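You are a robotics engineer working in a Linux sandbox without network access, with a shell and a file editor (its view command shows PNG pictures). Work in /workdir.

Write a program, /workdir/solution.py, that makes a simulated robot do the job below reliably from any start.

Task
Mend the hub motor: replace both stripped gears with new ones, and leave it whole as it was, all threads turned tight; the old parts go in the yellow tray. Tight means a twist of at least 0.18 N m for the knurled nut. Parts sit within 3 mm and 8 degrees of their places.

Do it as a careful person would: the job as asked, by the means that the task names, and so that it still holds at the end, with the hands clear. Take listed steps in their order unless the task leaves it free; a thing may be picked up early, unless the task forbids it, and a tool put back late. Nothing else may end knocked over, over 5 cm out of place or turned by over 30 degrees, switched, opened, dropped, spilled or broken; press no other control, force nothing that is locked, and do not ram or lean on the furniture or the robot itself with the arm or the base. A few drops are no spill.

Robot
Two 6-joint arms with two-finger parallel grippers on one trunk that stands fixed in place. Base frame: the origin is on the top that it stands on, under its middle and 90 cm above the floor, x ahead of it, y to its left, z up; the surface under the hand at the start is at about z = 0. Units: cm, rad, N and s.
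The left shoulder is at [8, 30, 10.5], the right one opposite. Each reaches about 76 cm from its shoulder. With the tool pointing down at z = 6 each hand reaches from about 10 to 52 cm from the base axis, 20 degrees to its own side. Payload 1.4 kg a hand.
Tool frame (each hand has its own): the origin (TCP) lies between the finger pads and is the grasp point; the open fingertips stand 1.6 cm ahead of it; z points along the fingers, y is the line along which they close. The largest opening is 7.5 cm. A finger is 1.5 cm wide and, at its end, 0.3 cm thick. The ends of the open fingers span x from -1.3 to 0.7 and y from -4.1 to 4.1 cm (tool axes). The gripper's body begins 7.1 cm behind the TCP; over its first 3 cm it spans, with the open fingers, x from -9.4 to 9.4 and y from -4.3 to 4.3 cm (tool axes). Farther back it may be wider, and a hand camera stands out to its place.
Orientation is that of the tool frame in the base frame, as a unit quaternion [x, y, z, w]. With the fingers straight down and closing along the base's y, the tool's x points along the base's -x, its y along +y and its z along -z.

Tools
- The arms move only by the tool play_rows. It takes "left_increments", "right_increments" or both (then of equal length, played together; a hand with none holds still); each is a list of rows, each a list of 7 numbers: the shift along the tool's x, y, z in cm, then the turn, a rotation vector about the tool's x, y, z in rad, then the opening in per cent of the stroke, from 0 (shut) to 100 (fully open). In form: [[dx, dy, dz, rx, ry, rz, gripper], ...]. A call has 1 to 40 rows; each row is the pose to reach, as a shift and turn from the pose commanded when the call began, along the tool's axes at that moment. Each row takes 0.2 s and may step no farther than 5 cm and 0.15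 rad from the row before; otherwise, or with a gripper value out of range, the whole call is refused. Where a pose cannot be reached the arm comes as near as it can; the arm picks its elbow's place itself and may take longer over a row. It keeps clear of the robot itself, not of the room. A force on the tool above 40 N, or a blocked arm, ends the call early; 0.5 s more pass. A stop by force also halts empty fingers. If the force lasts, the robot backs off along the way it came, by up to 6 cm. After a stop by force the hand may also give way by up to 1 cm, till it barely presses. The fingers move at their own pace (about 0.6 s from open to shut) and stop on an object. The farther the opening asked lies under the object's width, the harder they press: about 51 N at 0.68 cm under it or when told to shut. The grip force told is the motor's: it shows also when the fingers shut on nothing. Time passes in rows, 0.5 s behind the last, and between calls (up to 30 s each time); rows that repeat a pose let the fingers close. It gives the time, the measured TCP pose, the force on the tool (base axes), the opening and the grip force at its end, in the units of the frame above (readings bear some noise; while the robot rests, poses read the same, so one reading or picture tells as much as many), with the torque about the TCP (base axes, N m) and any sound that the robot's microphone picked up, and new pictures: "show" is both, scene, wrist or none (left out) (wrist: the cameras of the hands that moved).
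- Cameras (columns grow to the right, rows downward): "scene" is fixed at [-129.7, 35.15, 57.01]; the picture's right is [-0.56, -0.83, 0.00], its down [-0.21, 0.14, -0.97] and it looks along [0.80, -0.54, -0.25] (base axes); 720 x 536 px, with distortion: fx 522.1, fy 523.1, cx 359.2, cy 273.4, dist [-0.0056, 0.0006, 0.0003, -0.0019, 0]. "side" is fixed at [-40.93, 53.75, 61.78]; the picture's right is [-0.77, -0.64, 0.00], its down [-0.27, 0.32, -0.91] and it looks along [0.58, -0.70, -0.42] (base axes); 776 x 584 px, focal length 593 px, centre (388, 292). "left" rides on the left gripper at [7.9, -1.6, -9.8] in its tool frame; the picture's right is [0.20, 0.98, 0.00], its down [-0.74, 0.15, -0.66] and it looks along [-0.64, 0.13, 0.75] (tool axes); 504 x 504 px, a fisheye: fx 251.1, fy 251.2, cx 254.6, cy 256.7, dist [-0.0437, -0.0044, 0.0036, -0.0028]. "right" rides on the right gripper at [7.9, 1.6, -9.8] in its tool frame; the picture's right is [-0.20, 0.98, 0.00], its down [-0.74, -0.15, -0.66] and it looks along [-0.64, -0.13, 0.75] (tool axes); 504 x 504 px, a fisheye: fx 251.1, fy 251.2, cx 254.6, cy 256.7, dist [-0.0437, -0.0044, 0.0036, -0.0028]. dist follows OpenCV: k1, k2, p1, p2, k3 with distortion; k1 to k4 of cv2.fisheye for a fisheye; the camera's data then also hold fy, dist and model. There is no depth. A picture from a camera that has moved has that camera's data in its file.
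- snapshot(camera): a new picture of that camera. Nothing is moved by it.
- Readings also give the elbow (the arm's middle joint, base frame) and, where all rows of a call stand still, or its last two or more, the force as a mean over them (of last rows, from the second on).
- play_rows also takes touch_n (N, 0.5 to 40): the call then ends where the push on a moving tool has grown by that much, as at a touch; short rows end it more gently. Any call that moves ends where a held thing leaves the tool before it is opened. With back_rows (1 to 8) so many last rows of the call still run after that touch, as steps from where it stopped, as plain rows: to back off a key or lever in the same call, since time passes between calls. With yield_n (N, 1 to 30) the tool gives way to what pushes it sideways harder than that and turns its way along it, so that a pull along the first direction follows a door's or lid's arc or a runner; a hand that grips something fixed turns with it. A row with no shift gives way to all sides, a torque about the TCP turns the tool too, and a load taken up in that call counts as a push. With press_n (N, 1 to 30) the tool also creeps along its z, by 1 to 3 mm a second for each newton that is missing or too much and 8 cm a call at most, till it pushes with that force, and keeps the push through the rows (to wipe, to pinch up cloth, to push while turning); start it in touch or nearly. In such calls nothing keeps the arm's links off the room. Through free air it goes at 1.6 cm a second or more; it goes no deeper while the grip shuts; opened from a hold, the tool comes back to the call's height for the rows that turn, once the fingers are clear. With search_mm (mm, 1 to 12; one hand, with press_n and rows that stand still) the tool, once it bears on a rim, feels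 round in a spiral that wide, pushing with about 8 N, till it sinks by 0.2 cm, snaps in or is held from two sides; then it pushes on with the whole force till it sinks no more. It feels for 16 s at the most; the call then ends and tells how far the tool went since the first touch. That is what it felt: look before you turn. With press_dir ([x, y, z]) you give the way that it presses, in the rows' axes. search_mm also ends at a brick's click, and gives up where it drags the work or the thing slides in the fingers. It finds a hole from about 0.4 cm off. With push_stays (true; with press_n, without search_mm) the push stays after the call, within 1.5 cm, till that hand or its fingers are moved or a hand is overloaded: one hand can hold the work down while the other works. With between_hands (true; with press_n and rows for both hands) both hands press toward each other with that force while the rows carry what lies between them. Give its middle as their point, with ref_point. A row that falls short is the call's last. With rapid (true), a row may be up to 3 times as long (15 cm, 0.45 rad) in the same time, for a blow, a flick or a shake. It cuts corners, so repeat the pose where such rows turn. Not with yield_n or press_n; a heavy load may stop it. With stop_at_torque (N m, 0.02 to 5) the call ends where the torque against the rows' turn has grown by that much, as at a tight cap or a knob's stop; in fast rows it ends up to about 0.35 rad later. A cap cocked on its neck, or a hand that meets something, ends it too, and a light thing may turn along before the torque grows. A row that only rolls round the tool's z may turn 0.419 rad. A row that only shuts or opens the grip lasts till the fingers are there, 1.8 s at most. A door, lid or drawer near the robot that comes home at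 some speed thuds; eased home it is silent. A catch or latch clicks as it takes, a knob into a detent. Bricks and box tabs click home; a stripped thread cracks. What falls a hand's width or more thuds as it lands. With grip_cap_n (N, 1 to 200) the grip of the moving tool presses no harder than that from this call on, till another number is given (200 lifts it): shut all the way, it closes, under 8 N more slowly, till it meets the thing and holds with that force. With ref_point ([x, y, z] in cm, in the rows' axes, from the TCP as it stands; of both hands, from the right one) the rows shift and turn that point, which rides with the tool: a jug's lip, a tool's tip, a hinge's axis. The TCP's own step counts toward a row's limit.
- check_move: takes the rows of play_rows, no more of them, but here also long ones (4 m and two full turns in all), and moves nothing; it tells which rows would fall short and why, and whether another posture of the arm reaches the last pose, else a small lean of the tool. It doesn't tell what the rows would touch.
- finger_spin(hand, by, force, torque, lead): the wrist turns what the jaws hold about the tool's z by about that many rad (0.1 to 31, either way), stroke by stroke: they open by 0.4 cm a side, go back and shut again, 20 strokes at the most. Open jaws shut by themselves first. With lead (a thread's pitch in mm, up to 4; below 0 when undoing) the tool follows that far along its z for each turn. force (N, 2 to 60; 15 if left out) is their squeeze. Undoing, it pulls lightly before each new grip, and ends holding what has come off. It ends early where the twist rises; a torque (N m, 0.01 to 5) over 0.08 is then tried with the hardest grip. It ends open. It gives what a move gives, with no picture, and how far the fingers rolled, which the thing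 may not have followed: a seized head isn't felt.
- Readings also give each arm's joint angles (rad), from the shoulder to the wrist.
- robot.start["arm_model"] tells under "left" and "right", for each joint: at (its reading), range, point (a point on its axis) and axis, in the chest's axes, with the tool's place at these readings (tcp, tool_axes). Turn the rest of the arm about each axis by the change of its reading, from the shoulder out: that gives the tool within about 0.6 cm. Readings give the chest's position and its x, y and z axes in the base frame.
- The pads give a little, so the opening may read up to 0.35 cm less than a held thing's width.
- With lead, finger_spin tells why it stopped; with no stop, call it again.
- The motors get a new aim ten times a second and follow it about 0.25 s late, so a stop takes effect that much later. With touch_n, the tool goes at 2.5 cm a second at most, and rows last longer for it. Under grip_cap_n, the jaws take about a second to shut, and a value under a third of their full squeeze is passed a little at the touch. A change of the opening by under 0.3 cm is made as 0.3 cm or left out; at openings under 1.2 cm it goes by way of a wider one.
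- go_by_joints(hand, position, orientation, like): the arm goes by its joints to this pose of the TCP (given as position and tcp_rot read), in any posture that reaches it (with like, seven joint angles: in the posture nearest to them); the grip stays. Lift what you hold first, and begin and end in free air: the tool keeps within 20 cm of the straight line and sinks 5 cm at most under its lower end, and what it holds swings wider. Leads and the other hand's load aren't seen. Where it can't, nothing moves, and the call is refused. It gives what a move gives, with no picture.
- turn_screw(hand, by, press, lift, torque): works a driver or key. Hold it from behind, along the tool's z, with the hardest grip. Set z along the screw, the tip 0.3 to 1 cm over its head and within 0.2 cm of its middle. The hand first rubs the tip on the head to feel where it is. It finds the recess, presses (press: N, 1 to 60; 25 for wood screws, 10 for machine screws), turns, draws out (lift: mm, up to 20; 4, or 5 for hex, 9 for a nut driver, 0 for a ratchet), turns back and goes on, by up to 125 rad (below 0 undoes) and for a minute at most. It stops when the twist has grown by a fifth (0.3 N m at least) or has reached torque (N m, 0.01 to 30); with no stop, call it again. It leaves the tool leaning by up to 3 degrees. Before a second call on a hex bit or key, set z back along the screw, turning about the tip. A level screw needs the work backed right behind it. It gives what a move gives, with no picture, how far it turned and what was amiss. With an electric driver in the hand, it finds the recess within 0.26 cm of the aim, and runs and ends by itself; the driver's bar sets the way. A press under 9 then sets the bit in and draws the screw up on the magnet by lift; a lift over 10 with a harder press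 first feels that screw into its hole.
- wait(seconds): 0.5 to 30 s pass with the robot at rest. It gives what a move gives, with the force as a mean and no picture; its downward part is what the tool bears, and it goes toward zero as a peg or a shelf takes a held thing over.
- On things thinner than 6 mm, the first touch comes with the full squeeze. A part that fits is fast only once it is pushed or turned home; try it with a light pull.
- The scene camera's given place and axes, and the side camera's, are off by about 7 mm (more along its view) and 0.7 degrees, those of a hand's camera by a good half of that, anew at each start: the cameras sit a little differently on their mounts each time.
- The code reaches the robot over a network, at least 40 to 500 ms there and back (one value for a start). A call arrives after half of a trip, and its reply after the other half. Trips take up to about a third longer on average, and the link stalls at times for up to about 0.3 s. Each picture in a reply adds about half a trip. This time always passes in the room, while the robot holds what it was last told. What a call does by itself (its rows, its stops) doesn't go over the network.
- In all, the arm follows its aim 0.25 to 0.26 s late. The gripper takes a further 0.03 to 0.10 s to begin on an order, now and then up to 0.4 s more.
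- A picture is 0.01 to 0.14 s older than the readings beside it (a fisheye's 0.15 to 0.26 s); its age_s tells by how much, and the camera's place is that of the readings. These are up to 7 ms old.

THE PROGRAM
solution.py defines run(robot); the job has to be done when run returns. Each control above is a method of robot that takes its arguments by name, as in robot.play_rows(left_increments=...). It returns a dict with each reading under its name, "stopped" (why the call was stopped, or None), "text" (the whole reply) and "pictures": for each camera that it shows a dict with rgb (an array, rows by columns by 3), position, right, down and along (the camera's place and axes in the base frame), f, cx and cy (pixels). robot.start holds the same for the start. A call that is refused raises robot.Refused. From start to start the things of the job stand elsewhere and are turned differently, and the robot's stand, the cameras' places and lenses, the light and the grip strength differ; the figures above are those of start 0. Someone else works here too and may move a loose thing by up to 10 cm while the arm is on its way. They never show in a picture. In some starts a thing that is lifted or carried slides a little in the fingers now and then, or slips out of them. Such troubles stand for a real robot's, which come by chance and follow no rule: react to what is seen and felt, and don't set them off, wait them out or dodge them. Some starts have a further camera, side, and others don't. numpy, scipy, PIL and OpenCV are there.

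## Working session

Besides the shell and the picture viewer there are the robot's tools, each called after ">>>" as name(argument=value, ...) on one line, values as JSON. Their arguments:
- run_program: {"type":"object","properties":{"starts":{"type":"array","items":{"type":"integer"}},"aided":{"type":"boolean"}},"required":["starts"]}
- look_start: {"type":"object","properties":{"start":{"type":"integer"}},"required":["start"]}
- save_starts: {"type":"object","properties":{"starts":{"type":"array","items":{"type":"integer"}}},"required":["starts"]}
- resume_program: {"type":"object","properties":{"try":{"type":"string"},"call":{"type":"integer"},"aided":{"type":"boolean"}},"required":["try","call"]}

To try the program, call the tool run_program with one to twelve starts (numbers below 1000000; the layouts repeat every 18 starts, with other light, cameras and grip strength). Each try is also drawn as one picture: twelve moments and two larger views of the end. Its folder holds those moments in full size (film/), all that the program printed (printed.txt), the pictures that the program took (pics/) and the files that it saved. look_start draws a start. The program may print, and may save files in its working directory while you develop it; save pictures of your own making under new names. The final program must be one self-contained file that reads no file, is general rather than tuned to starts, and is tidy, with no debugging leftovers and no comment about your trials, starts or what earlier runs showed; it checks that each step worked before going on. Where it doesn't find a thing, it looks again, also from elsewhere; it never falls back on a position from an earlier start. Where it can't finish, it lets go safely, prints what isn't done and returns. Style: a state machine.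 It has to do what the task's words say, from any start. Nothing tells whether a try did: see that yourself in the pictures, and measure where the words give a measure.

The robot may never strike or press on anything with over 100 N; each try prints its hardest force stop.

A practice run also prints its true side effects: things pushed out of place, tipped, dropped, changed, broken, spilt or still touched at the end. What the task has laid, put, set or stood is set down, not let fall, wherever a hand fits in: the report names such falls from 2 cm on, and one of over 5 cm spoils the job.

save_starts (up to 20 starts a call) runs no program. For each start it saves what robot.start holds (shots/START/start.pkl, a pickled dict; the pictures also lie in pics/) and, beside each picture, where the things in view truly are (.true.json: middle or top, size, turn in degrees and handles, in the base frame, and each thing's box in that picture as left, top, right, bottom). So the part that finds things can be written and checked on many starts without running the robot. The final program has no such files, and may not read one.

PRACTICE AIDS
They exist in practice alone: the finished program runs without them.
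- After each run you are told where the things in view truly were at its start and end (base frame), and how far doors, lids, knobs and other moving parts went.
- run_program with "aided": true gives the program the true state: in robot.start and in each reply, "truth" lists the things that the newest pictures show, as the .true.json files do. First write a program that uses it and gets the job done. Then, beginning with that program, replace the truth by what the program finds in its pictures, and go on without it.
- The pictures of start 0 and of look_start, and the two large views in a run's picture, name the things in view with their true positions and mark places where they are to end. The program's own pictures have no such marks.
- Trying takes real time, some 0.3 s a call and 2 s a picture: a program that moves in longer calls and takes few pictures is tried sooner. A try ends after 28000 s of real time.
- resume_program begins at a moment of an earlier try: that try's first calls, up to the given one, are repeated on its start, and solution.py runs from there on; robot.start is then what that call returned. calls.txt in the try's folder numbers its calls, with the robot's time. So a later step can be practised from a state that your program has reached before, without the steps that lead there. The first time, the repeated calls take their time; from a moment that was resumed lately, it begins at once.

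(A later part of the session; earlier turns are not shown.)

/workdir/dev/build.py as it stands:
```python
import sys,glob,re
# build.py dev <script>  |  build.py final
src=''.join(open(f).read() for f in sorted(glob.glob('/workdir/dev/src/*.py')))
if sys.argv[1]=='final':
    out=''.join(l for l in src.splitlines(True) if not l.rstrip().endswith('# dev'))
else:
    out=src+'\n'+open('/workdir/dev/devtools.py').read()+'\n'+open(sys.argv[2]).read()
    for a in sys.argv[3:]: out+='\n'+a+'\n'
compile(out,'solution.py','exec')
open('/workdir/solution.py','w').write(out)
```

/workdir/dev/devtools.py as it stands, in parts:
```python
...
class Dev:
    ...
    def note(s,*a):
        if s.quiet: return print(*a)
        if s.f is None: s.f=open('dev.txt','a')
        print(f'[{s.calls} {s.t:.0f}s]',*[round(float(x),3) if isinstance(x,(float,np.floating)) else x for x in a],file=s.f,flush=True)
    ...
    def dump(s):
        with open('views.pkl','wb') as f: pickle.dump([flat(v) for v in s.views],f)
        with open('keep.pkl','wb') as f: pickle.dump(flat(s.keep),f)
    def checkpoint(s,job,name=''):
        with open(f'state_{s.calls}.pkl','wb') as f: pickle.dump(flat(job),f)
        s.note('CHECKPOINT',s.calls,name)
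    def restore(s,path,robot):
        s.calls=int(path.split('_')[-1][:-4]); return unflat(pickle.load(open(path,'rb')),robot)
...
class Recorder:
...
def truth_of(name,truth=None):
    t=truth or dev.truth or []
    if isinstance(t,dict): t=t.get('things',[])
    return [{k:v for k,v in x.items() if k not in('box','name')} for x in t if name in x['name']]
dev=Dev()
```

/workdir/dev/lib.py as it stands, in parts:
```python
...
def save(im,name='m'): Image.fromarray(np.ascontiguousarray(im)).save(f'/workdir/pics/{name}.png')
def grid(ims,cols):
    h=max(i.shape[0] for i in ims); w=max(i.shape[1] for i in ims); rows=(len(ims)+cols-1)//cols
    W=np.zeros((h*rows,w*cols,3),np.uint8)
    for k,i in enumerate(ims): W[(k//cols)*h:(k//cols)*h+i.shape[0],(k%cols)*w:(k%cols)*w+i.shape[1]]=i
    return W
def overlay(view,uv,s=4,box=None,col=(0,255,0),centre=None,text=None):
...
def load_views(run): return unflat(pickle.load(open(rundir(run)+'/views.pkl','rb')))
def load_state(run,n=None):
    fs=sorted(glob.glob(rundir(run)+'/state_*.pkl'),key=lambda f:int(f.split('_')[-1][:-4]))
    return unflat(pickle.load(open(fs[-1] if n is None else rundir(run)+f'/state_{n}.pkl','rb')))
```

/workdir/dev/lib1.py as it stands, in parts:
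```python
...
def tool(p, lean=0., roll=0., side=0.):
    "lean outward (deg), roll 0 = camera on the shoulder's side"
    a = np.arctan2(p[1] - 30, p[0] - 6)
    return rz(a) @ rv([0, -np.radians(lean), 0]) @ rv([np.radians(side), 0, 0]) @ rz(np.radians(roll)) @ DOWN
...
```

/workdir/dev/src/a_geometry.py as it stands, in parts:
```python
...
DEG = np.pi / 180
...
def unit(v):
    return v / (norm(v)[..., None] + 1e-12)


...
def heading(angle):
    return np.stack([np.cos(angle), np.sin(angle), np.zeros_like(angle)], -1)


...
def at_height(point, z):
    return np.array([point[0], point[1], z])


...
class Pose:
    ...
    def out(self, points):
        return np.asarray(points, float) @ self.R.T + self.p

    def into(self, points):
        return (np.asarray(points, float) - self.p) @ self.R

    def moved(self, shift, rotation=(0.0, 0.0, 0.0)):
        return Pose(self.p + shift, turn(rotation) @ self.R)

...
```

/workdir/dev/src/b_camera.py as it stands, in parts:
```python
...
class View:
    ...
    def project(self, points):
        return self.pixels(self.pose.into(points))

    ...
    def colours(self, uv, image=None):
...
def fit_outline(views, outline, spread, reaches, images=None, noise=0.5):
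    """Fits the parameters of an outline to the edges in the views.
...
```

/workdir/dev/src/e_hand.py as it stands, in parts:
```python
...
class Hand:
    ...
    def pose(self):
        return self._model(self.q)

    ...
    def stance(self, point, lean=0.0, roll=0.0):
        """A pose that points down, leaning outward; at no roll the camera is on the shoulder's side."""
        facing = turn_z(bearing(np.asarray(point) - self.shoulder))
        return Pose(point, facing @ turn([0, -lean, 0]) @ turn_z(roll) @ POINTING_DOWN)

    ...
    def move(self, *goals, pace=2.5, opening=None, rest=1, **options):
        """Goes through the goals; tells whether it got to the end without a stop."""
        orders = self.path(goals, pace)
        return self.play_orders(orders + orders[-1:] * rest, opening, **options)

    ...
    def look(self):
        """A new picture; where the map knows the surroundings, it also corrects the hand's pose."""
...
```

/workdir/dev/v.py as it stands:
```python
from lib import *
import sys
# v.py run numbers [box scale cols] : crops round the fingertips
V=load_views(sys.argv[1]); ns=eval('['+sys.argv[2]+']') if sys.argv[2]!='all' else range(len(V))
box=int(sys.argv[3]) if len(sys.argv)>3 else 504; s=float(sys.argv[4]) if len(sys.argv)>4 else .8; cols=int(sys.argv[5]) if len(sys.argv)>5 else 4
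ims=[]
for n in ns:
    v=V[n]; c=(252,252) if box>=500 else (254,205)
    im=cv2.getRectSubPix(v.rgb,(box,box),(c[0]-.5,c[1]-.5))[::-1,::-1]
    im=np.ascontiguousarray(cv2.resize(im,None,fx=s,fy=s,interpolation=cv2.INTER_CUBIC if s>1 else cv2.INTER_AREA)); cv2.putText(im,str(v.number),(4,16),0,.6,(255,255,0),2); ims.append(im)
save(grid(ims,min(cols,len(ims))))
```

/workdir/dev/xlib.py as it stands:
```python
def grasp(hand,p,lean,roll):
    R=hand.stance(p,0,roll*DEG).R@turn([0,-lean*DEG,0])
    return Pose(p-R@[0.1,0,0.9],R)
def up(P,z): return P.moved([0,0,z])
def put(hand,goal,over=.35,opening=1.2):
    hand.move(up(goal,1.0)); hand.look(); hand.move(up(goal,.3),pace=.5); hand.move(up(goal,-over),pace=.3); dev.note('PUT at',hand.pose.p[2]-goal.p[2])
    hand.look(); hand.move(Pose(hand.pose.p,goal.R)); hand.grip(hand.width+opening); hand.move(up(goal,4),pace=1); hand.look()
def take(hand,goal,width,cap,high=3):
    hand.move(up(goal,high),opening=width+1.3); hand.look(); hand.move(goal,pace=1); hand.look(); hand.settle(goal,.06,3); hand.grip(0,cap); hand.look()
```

View /workdir/pics/m.png

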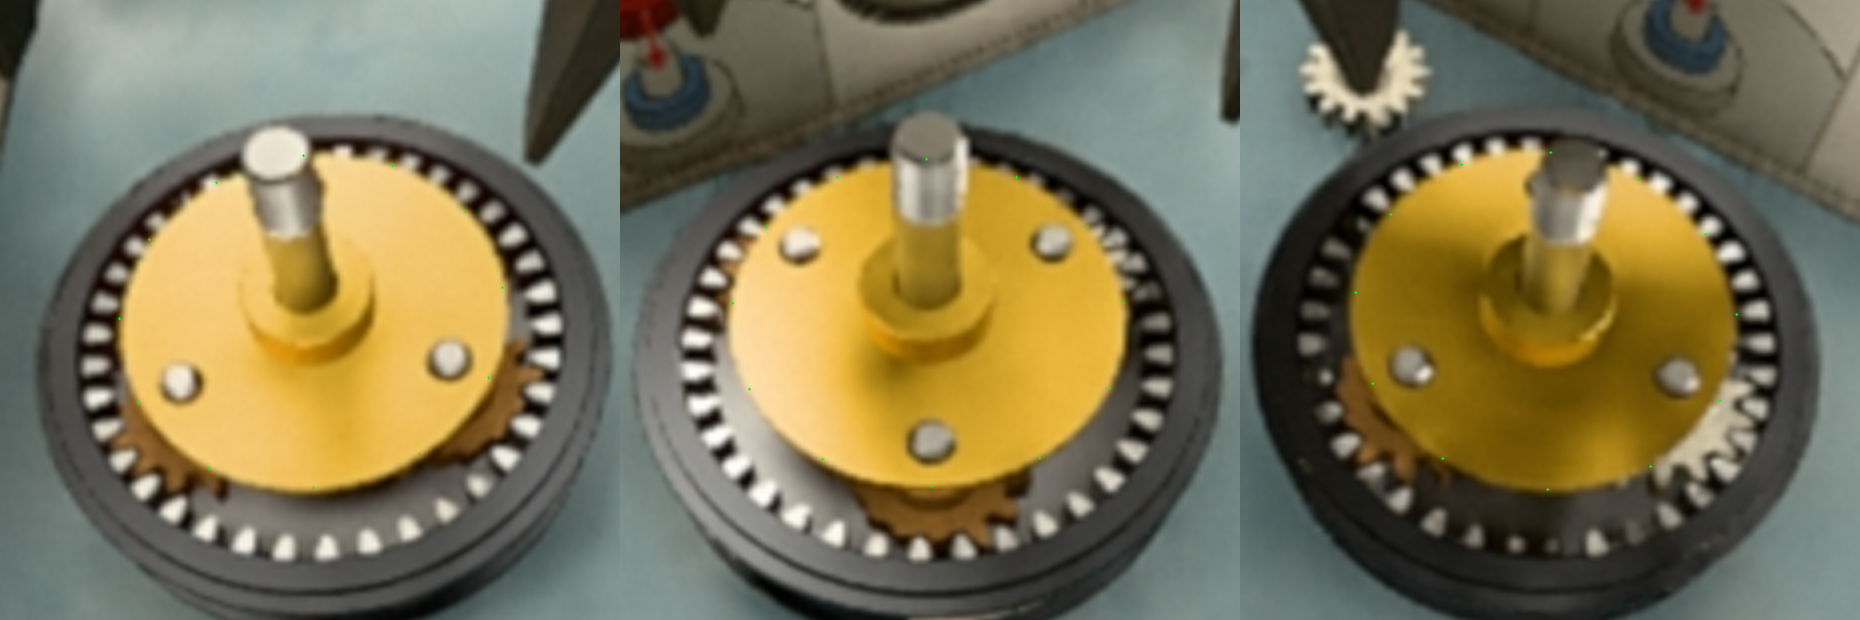

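```bash
cd /workdir/dev; tail -1 ../runs/009_start0/calls.txt; cat xlib.py > x5.py; cat >> x5.py <<'E'
def run(robot):
    robot=Recorder(robot)
    try:
        S=dev.restore('/workdir/runs/009_start0/state_193.pkl',robot); hand,face=S['hand'],S['face']
        b=face[2]-9.2; ax=lambda z:at_height(face,b+z)-[.1,0,0]
        hand.move(grasp(hand,ax(14),15,0))
        g=grasp(hand,ax(8.45),15,0); take(hand,g,2.4,25)
        hand.move(up(g,1),pace=.3); hand.look(); hand.move(up(g,6.3),pace=.7); hand.look(); dev.note(truth_of('retainer'))
        hand.move(grasp(hand,[30,30,15],15,0),grasp(hand,[25,47,8],15,0)); put(hand,grasp(hand,np.array([25,47,b+1.05]),15,0)); dev.note(truth_of('retainer'))
        hand.move(hand.stance([28,35,16],12*DEG,0))
        for roll,lean in ((-100,0),(-50,5),(0,8),(50,5),(100,0)):
            hand.move(hand.stance(ax(14.8),lean*DEG,roll*DEG),opening=7.5); hand.look()
        for roll,lean,d in ((40,0,3),(0,0,3),(-40,0,3)):
            p=hand.stance(ax(14),10*DEG,roll*DEG); hand.move(p.moved(-d*at_height(p.R[:,0],0))); hand.look()
        dev.note(truth_of('gear'))
        dev.checkpoint(S)
    finally:
        dev.dump()
E
python build.py dev x5.py
```

```text
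193 373.6 s snapshot
```

>>> resume_program(try="009_start0", call=193, aided=true)

```text
start 0: the program ran to its end; ended at 435 s after 41 calls; force stops 0; side effects: none; picture: runs/010_start0/film.png
truly, at the start (base frame, cm): planet gear middle [23.5, 15.0, 2.2], turned -175.0 degrees; planet gear middle [38.1, 15.9, 2.2], turned 86.0 degrees; motor cover middle [31.8, 6.3, 8.6], turned -90.0 degrees; seal spacer middle [31.8, 6.3, 10.9], turned -90.0 degrees; knurled nut middle [31.8, 6.3, 11.9], turned -90.0 degrees; yellow tray top [36.2, -21.1, 1.6], turned -90.0 degrees; scrap tray middle [36.2, -21.1, 2.7], turned -90.0 degrees; crimp press sliding table middle [54.0, -36.0, 3.8], slid to 12.0 (shut 0.0, open 12.0); wheel hub bearing middle [32.0, -47.0, 4.1], slid to 0.0 (shut 0.0, open 0.7); wheel hub middle [32.0, -47.0, 1.9], turned 0.0 degrees; motor shell middle [31.8, 6.3, 7.3], turned -90.0 degrees; programmer speed limit dial middle [59.5, -12.2, 6.6], turned to 0.0 degrees (shut 0.0, open 120.0); crimp press ram middle [66.5, -36.0, 16.7], slid to -0.0 (shut 0.0, open 3.6); pack charger mode dial middle [58.8, 25.3, 7.4], turned to 0.0 degrees (shut 0.0, open 120.0); wheel hub bearing middle [26.0, -56.0, 4.1], slid to 0.0 (shut 0.0, open 0.7); wheel hub middle [26.0, -56.0, 1.9], turned 0.0 degrees
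truly, at the end (base frame, cm): planet gear middle [31.7, 3.3, 6.4], turned -90.0 degrees; planet gear middle [23.5, 15.0, 2.2], turned -175.0 degrees; planet gear middle [38.1, 15.9, 2.2], turned 86.0 degrees; gear retainer middle [25.2, 46.8, 0.6], turned -6.0 degrees; motor cover middle [37.9, 41.4, 1.8], turned -27.0 degrees; seal spacer middle [29.1, 32.8, 0.5], turned -44.0 degrees; knurled nut middle [22.2, 35.9, 0.6], turned -97.0 degrees; stripped gear middle [34.4, 7.8, 6.4], turned 116.0 degrees; stripped gear middle [29.3, 7.7, 6.4], turned -39.0 degrees; yellow tray top [36.2, -21.1, 1.6], turned -90.0 degrees; motor shell middle [31.7, 6.3, 7.3], turned -90.0 degrees; scrap tray middle [36.2, -21.1, 2.7], turned -90.0 degrees; motor repair board middle [31.4, -1.9, 1.4], turned -90.0 degrees; motor leaflet middle [48.2, 3.0, 14.9], turned -90.0 degrees; crimp press sliding table middle [54.0, -36.0, 3.8], slid to 12.0 (shut 0.0, open 12.0); wheel hub bearing middle [32.0, -47.0, 4.1], slid to 0.0 (shut 0.0, open 0.7)
truly, parts that move: crimp press sliding table slides from 0 (shut) to 120 (open) mm: 120 at the start, 120 to 120 on the way, 120 at the end; wheel hub bearing slides from 0 (shut) to 7 (open) mm: 0 at the start, 0 to 0 on the way, 0 at the end; programmer speed limit dial turns from 0 (shut) to 120 (open) degrees: 0 at the start, 0 to 0 on the way, 0 at the end; crimp press ram slides from 0 (shut) to 36 (open) mm: -0 at the start, -0 to -0 on the way, -0 at the end; pack charger mode dial turns from 0 (shut) to 120 (open) degrees: 0 at the start, 0 to 0 on the way, 0 at the end; service bench left top drawer slides from 0 (shut) to 368 (open) mm: 0 at the start, 0 to 0 on the way, 0 at the end
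```

```bash
cd /workdir/runs; d=$(ls -d * | tail -1); echo $d; grep -v 'view' $d/dev.txt | cut -c1-900; cd ../dev; python v.py $d all 260 1.1 6
```

```text
010_start0
[194 377s]   at [31.74  6.35 14.36] lag [-0.53 -1.06 -1.25] [0.3 0.4 0.1] F [ 2.2 -0.7  1.2] Tz 0.03 w 7.5 0.1  
[195 379s]   at [31.77  6.35 11.82] lag [-0.49 -1.15 -1.02] [0.1 0.3 0.1] F [ 1.3 -1.4  1.6] Tz 0.04 w 3.7 0.1  
[196 379s] look 81 [ 0.52 -0.2  -0.06 -0.02  0.02 -0.07]
[197 381s]   at [31.76  6.36  8.98] lag [-0.58 -1.01  0.56] [-0.1  0.2 -0. ] F [ 1.4 -0.4  1.1] Tz 0.0 w 3.7 0.0  
[198 381s] look 75 [ 0.36 -0.07  0.24 -0.02  0.01 -0.03]
[199 382s]   at [31.78  6.5   8.81] lag [-1.23 -0.86 -0.74] [ 0.2  0.3 -0.3] F [ 1.7 -1.8  0.2] Tz 0.03 w 3.7 0.0  
[200 383s]   at [31.74  6.5   8.8 ] lag [-2.25 -0.67 -2.11] [ 0.4  0.4 -0.4] F [-0.6 -0.1 -0.2] Tz 0.0 w 3.7 0.0  
[201 384s]   at [31.81  6.48  8.87] lag [-2.64 -0.89 -2.77] [ 0.5  0.4 -0.3] F [-0.5  0.7 -0.4] Tz -0.04 w 3.7 0.0  
[202 387s]   at [31.83  6.46  8.88] lag [-2.21 -0.84 -2.7 ] [ 0.4  0.3 -0.3] F [ 0.5 -1.  -0.2] Tz -0.04 w 2.48 24.5  
[203 387s] look 74 [-0.12 -0.78  0.34 -0.03  0.01  0.04]
[204 389s]   at [31.8   6.46  9.54] lag [-0.53 -0.29 -3.91] [ 0.3 -0.1 -0.1] F [ 0.1 -0.3 -1.5] Tz 0.0 w 2.48 24.7  
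[205 389s] look 85 [ 0.17 -0.31 -0.04 -0.02 -0.03 -0.02]
[206 392s]   at [31.7   6.53 15.15] lag [-1.22  0.75 -0.85] [ 0.  -0.4 -0.2] F [-1.   2.5 -1. ] Tz 0.05 w 2.48 24.3  
[207 392s] look 112 [ 0.39 -0.13 -0.13 -0.01 -0.14 -0.07]
[207 392s] [{'centre': [31.5, 6.4, 14.2], 'size': [7.8, 7.8, 1.3], 'yaw': -90.0, 'tilt': 0, 'foot_top_z': [13.6, 14.9]}]
[208 397s]   at [25.   46.76  9.06] lag [ 0.92 -1.39  1.43] [ 0.1 -0.  -0.6] F [ 0.  -1.4 -0.1] Tz -0.04 w 2.48 24.7  
[209 399s]   at [24.96 46.77  2.71] lag [ 0.35 -1.24  1.81] [ 0.2  0.  -0.7] F [-0.5 -1.2  0.9] Tz -0.04 w 2.48 24.0  
[210 399s] look 19 [-0.37 -0.26 -0.16 -0.11  0.06 -0.13]
[211 400s]   at [24.97 46.75  1.96] lag [ 0.7  -1.41  1.26] [ 0.1 -0.1 -0.5] F [-0.4 -0.3 -0.6] Tz 0.02 w 2.48 24.7  
[212 402s]   at [24.96 46.76  1.6 ] lag [ 0.59 -1.47  4.51] [ 0.  -0.  -0.5] F [ 1.8 -0.8  5. ] Tz 0.03 w 2.48 24.9  
[212 402s] PUT at 0.071
[213 402s] look 17 [-0.28 -0.4  -0.5  -0.05  0.   -0.09]
[214 404s]   at [25.   46.75  1.63] lag [ 0.81 -0.4   0.36] [ 0.1 -0.2 -0.8] F [0.5 0.5 2.1] Tz -0.03 w 2.48 24.9  
[215 405s]   at [25.   46.74  1.63] lag [ 0.8 -0.5  0.3] [ 0.1 -0.2 -0.6] F [ 0.   0.2 -0.1] Tz 0.0 w 3.69 0.0  
[216 407s]   at [24.9  46.67  5.22] lag [-0.29 -2.01 -3.18] [-0.2  0.1 -0.3] F [-0.4 -0.2 -1. ] Tz 0.04 w 3.69 0.1  
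[217 407s] look 24 [-0.29 -0.39  0.05 -0.08 -0.04 -0.07]
[217 407s] [{'centre': [25.2, 46.8, 0.6], 'size': [7.8, 7.8, 1.3], 'yaw': -6.0, 'tilt': 0, 'foot_top_z': [0.0, 1.3]}]
[218 409s]   at [27.96 34.94 15.95] lag [-0.32 -1.19 -0.65] [ 0.2 -0.3 -0.4] F [-2.2  0.4 -2.7] Tz -0.01 w 3.69 0.0  
[219 415s]   at [31.77  6.31 14.33] lag [-1.49 -0.58 -0.58] [-0.2  0.2  0.2] F [ 0.6 -1.9  1.5] Tz 0.05 w 7.48 0.0  
[220 415s] look 36 [-0.16  0.45 -0.46 -0.02  0.12 -0.07]
[221 417s]   at [31.52  6.25 14.35] lag [-3.45 -0.87 -0.38] [ 0.1  0.5 -0.9] F [-0.2 -1.1  0.2] Tz -0.08 w 7.48 0.1  
[222 417s] look 71 [-0.61 -0.43 -0.4  -0.08 -0.   -0.32]
[223 420s]   at [31.72  6.24 14.25] lag [-2.09 -1.29 -1.42] [ 0.2  0.3 -0.8] F [ 2.1 -2.3  0.5] Tz -0.01 w 7.48 0.2  
[224 420s] look 112 [ 0.03 -0.67 -0.24 -0.03  0.05 -0.26]
[225 423s]   at [31.96  6.11 14.29] lag [-0.04 -2.91 -0.67] [ 0.2 -0.2 -0.8] F [ 1.7 -2.   1.5] Tz -0.02 w 7.48 0.0  
[226 423s] look 55 [-1.21 -0.81 -0.1  -0.03 -0.04 -0.31]
[227 426s]   at [31.87  6.1  14.28] lag [-0.36 -2.39 -1.17] [ 0.2 -0.  -0.9] F [ 2.5 -0.9  1.3] Tz -0.03 w 7.48 0.1  
[228 426s] look 50 [-1.54 -0.94  0.01  0.02  0.13 -0.35]
[229 429s]   at [34.74  6.32 13.56] lag [-1.53  0.07 -0.29] [ 0.2  0.1 -0.1] F [-2.1  1.6 -1.8] Tz 0.03 w 7.48 0.1  
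[230 429s] look 68 [-0.11  0.21  0.   -0.06 -0.08 -0.05]
[231 432s]   at [33.91  4.31 13.62] lag [-2.13 -0.39  0.46] [-0.2 -0.   0.3] F [-1.6  2.4 -1.9] Tz 0.04 w 7.48 0.0  
[232 432s] look 102 [ 0.22 -0.08  0.06 -0.06  0.02  0.06]
[233 434s]   at [32.14  3.3  13.43] lag [-1.43 -1.46 -1.48] [-0.   0.5  0. ] F [ 2.5 -1.8  2.1] Tz 0.01 w 7.48 0.0  
[234 434s] look 57 [-0.16  0.01 -0.44 -0.08 -0.05 -0.08]
[234 434s] [{'centre': [31.7, 3.3, 6.4], 'size': [3.8, 3.9, 2.0], 'yaw': -90.0, 'tilt': 0, 'foot_top_z': [5.4, 7.4]}, {'centre': [23.5, 15.0, 2.2], 'size': [3.8, 3.9, 2.0], 'yaw': -175.0, 'tilt': 0, 'foot_top_z': [1.2, 3.2]}, {'centre': [38.1, 15.9, 2.2], 'size': [3.8, 3.9, 2.0], 'yaw': 86.0, 'tilt': 0, 'foot_top_z': [1.2, 3.2]}, {'centre': [34.4, 7.8, 6.4], 'size': [3.8, 3.7, 2.0], 'yaw': 116.0, 'tilt': 0, 'foot_top_z': [5.4, 7.4]}, {'centre': [29.3, 7.7, 6.4], 'size': [3.5, 3.9, 2.0], 'yaw': -39.0, 'tilt': 0, 'foot_top_z': [5.4, 7.4]}]
[234 434s] CHECKPOINT 234 
```

View /workdir/pics/m.png

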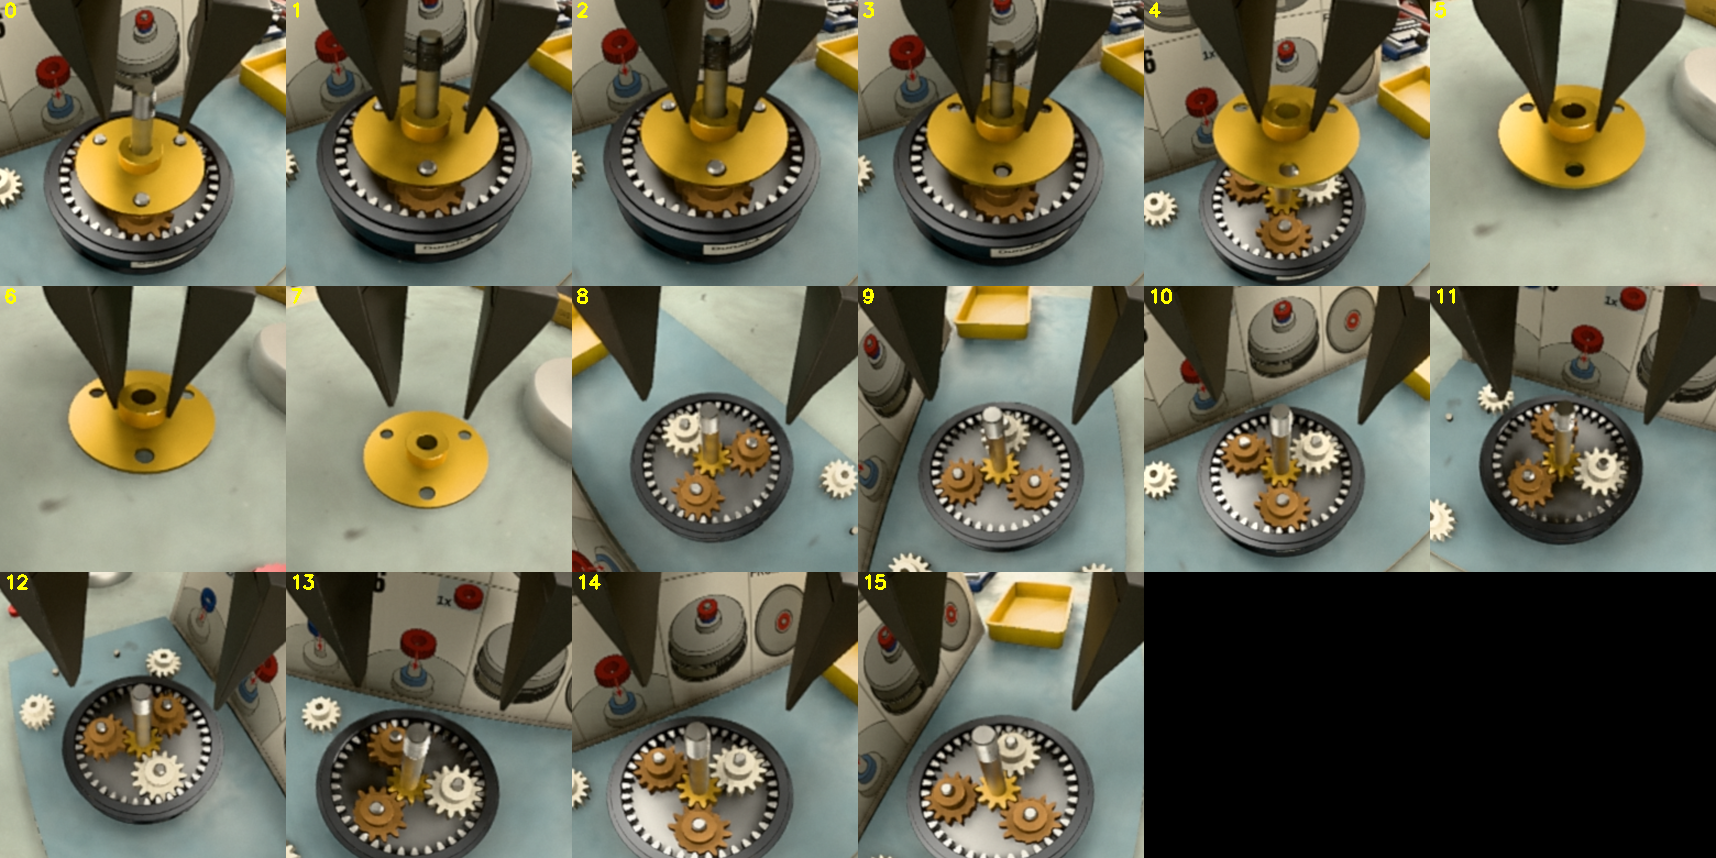

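```bash
cd /workdir/dev; cat >> lib.py <<'E'
def rect(v,c,half,step,R=np.eye(3)):
    g=np.arange(half,-half,-step); X,Y=np.meshgrid(g,g,indexing='ij'); G=np.stack([X,Y,0*X],-1)@R.T+c
    return v.colours(v.project(G)).clip(0,255).astype(np.uint8)
def circle_fit(V,c,r,z,arc=None,reach=(3,2,2,1.5),sign=0,n=48,sp=(.1,.1,.2,.15)):
    a=np.arange(n)*2*np.pi/n
    def ol(x,v):
        cc=np.array([c[0]+x[0],c[1]+x[1],z+x[2]]); h=heading(a); ok=np.ones(n,bool)
        near=h@unit(at_height(v.pose.p-cc,0))
        if arc=='near': ok=near>.2
        if arc=='far': ok=near<-.0
        return v.pose.into(cc+h*(r+x[3])),heading(a+np.pi/2)@v.pose.R,h@v.pose.R,ok,np.full(n,sign)
    x,s,k=fit_outline(V,ol,sp,reach)
    return np.array([c[0]+x[0],c[1]+x[1],z+x[2],r+x[3]]),s
E
cat > f10.py <<'E'
from lib import *
V=load_views('010')[8:]; S=load_state('010'); face=S['face']; b=face[2]-9.2; c=face-[.1,0,0]; print(face,b)
for name,r,z,arc in [('rim out',5.8,6.8,None),('rim in',5.15,6.8,None),('axle top',.6,12.9,None)]:
    x,s=circle_fit(V,c,r,b+z,arc); print(name,x-[0,0,b,0],s)
ims=[]
for z in (6.0,6.4):
    A=[rect(v,at_height(c,b+z),6.3,.015) for v in V]
    ims.append(np.median(A,0).astype(np.uint8))
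save(grid(ims,2))
E
python f10.py
```

```text
[32.02  6.37  8.78] -0.4154706220299076
rim out [31.97  6.32  6.85  5.78] 0.5221932114882507
rim in [31.98  6.4   6.77  5.09] 0.5859375
axle top [32.    6.38 12.82  0.55] 0.5833333333333334
```

View /workdir/pics/m.png

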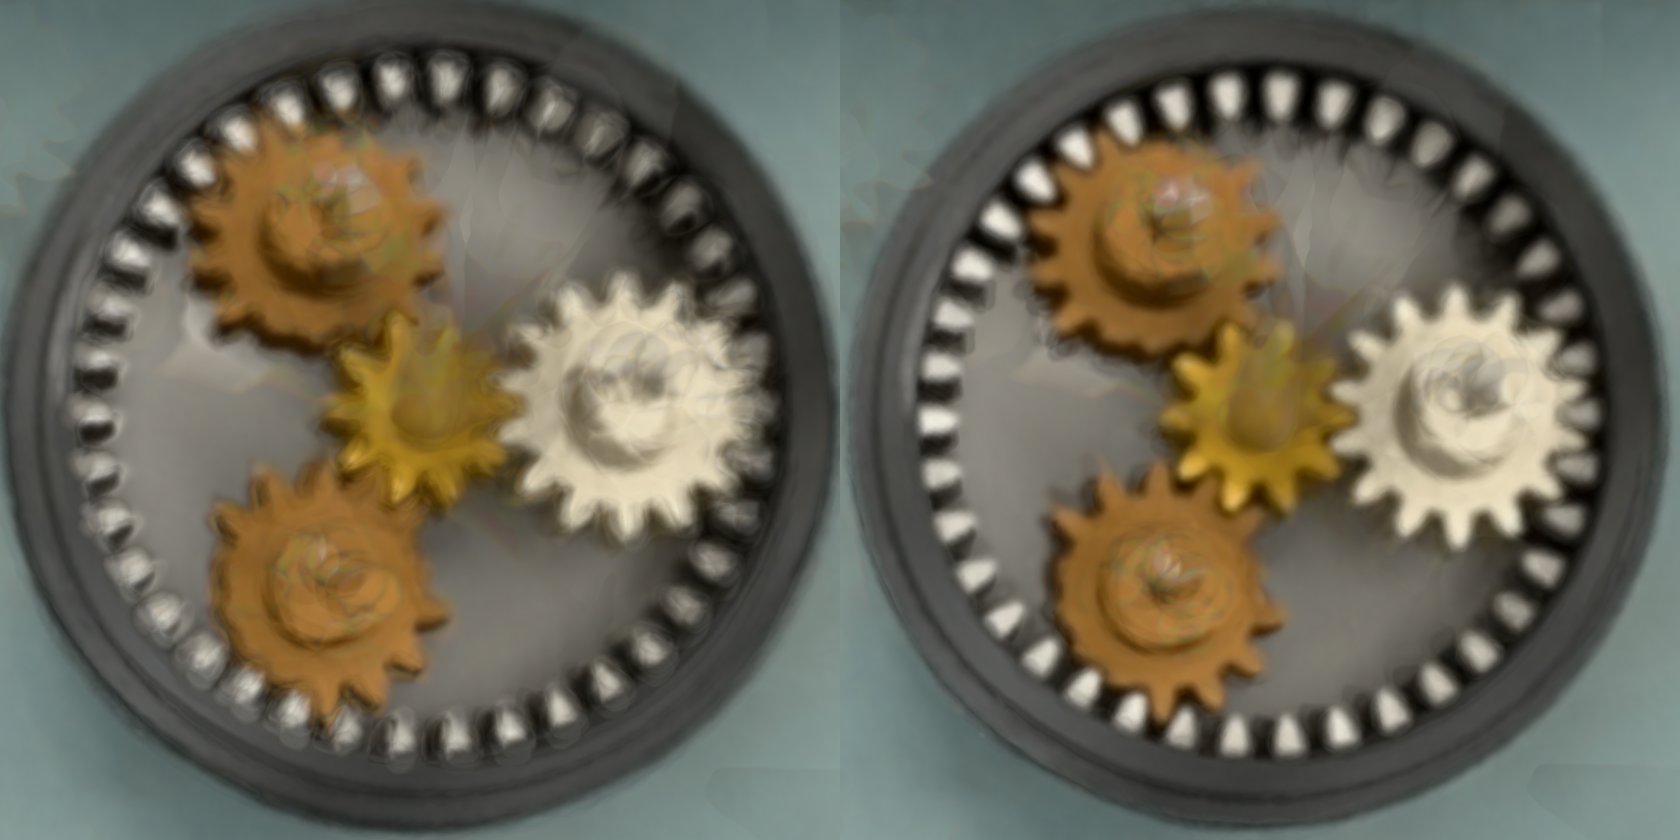

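```bash
cd /workdir/dev; cat > f11.py <<'E'
from lib import *
V10=load_views('010'); V9=load_views('009'); V6=load_views('006'); S=load_state('010'); face=S['face']; b=face[2]-9.2; c=np.array([31.98,6.38,0]); m=S['hand'].mount
def show(name,V,c,r,z,arc=None,**k):
    x,s=circle_fit(V,c,r,b+z,arc,**k); print(f'{name:16}',x-[0,0,b,0],round(s,2))
V=V10[8:]
ims=[]
for z in (7.4,7.9):
    ims.append(np.median([rect(v,at_height(c,b+z),4.6,.015) for v in V],0).astype(np.uint8))
ims.append(np.median([rect(v,at_height(c,b+12.85),4.6,.015) for v in V],0).astype(np.uint8))
for a in (-90,30,150):
    p=c+3*heading(a*DEG)
    show('hub',V,p,.95,7.4); show('pin',V,p,.33,7.9,reach=(2,1.5,1.5))
g=np.array([23.6,15.05,0])
show('gear hub',V6[1:],g,.95,3.2); show('gear bore',V6[1:],g,.42,3.2,sign=-1)
R=V9[-3:]+V10[:2]
show('ret rim',R,c,3.9,7.65); show('ret hub',R,c,1.2,8.6)
show('nut',V6[1:],face,1.45,12.46); show('nut bottom',V6[1:],face,1.45,11.4,'near'); show('hub',V6[1:],face,1.8,10.4,'near');
show('spacer',V9[3:6],c,1.2,11.4);show('spacer bore',V9[3:6],c,.7,11.4); show('cover hub',V9[11:14],c,1.8,10.4); show('cover bore',V9[11:14],c,.65,10.4)
z=lambda v,p,s=7:overlay(v,v.project(p),s,400)
ims2=[z(V9[1],V9[1].tool.out([0,0,.9])),z(V9[7],V9[7].tool.out([0,0,.9])),z(V9[17],V9[17].tool.out([0,0,.9])),z(V10[5],V10[5].tool.out([0,0,.9])),z(V6[6],g+[0,0,b+2.5])]
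save(grid([grid(ims,3),grid(ims2,5)],1))
E
python f11.py
```

```text
hub              [32.01  3.4   7.35  1.  ] 0.63
pin              [32.04  3.44  7.99  0.32] 0.63
hub              [34.57  7.91  7.33  1.  ] 0.61
pin              [34.59  7.91  7.86  0.3 ] 0.58
hub              [29.36  7.86  7.35  0.99] 0.7
pin              [29.38  7.84  7.71  0.34] 0.64
gear hub         [23.63 15.    3.25  0.99] 0.63
gear bore        [23.64 14.99  3.24  0.4 ] 0.91
ret rim          [31.96  6.42  7.72  3.9 ] 0.77
ret hub          [31.96  6.43  8.7   1.24] 0.49
nut              [32.02  6.37 12.47  1.44] 0.7
nut bottom       [32.03  6.37 11.38  1.45] 0.66
hub              [32.02  6.38 10.45  1.83] 0.63
spacer           [31.98  6.41 11.45  1.14] 0.58
spacer bore      [32.01  6.37 11.4   0.64] 0.53
cover hub        [31.97  6.38 10.45  1.84] 0.52
cover bore       [32.01  6.4  10.43  0.65] 0.66
```

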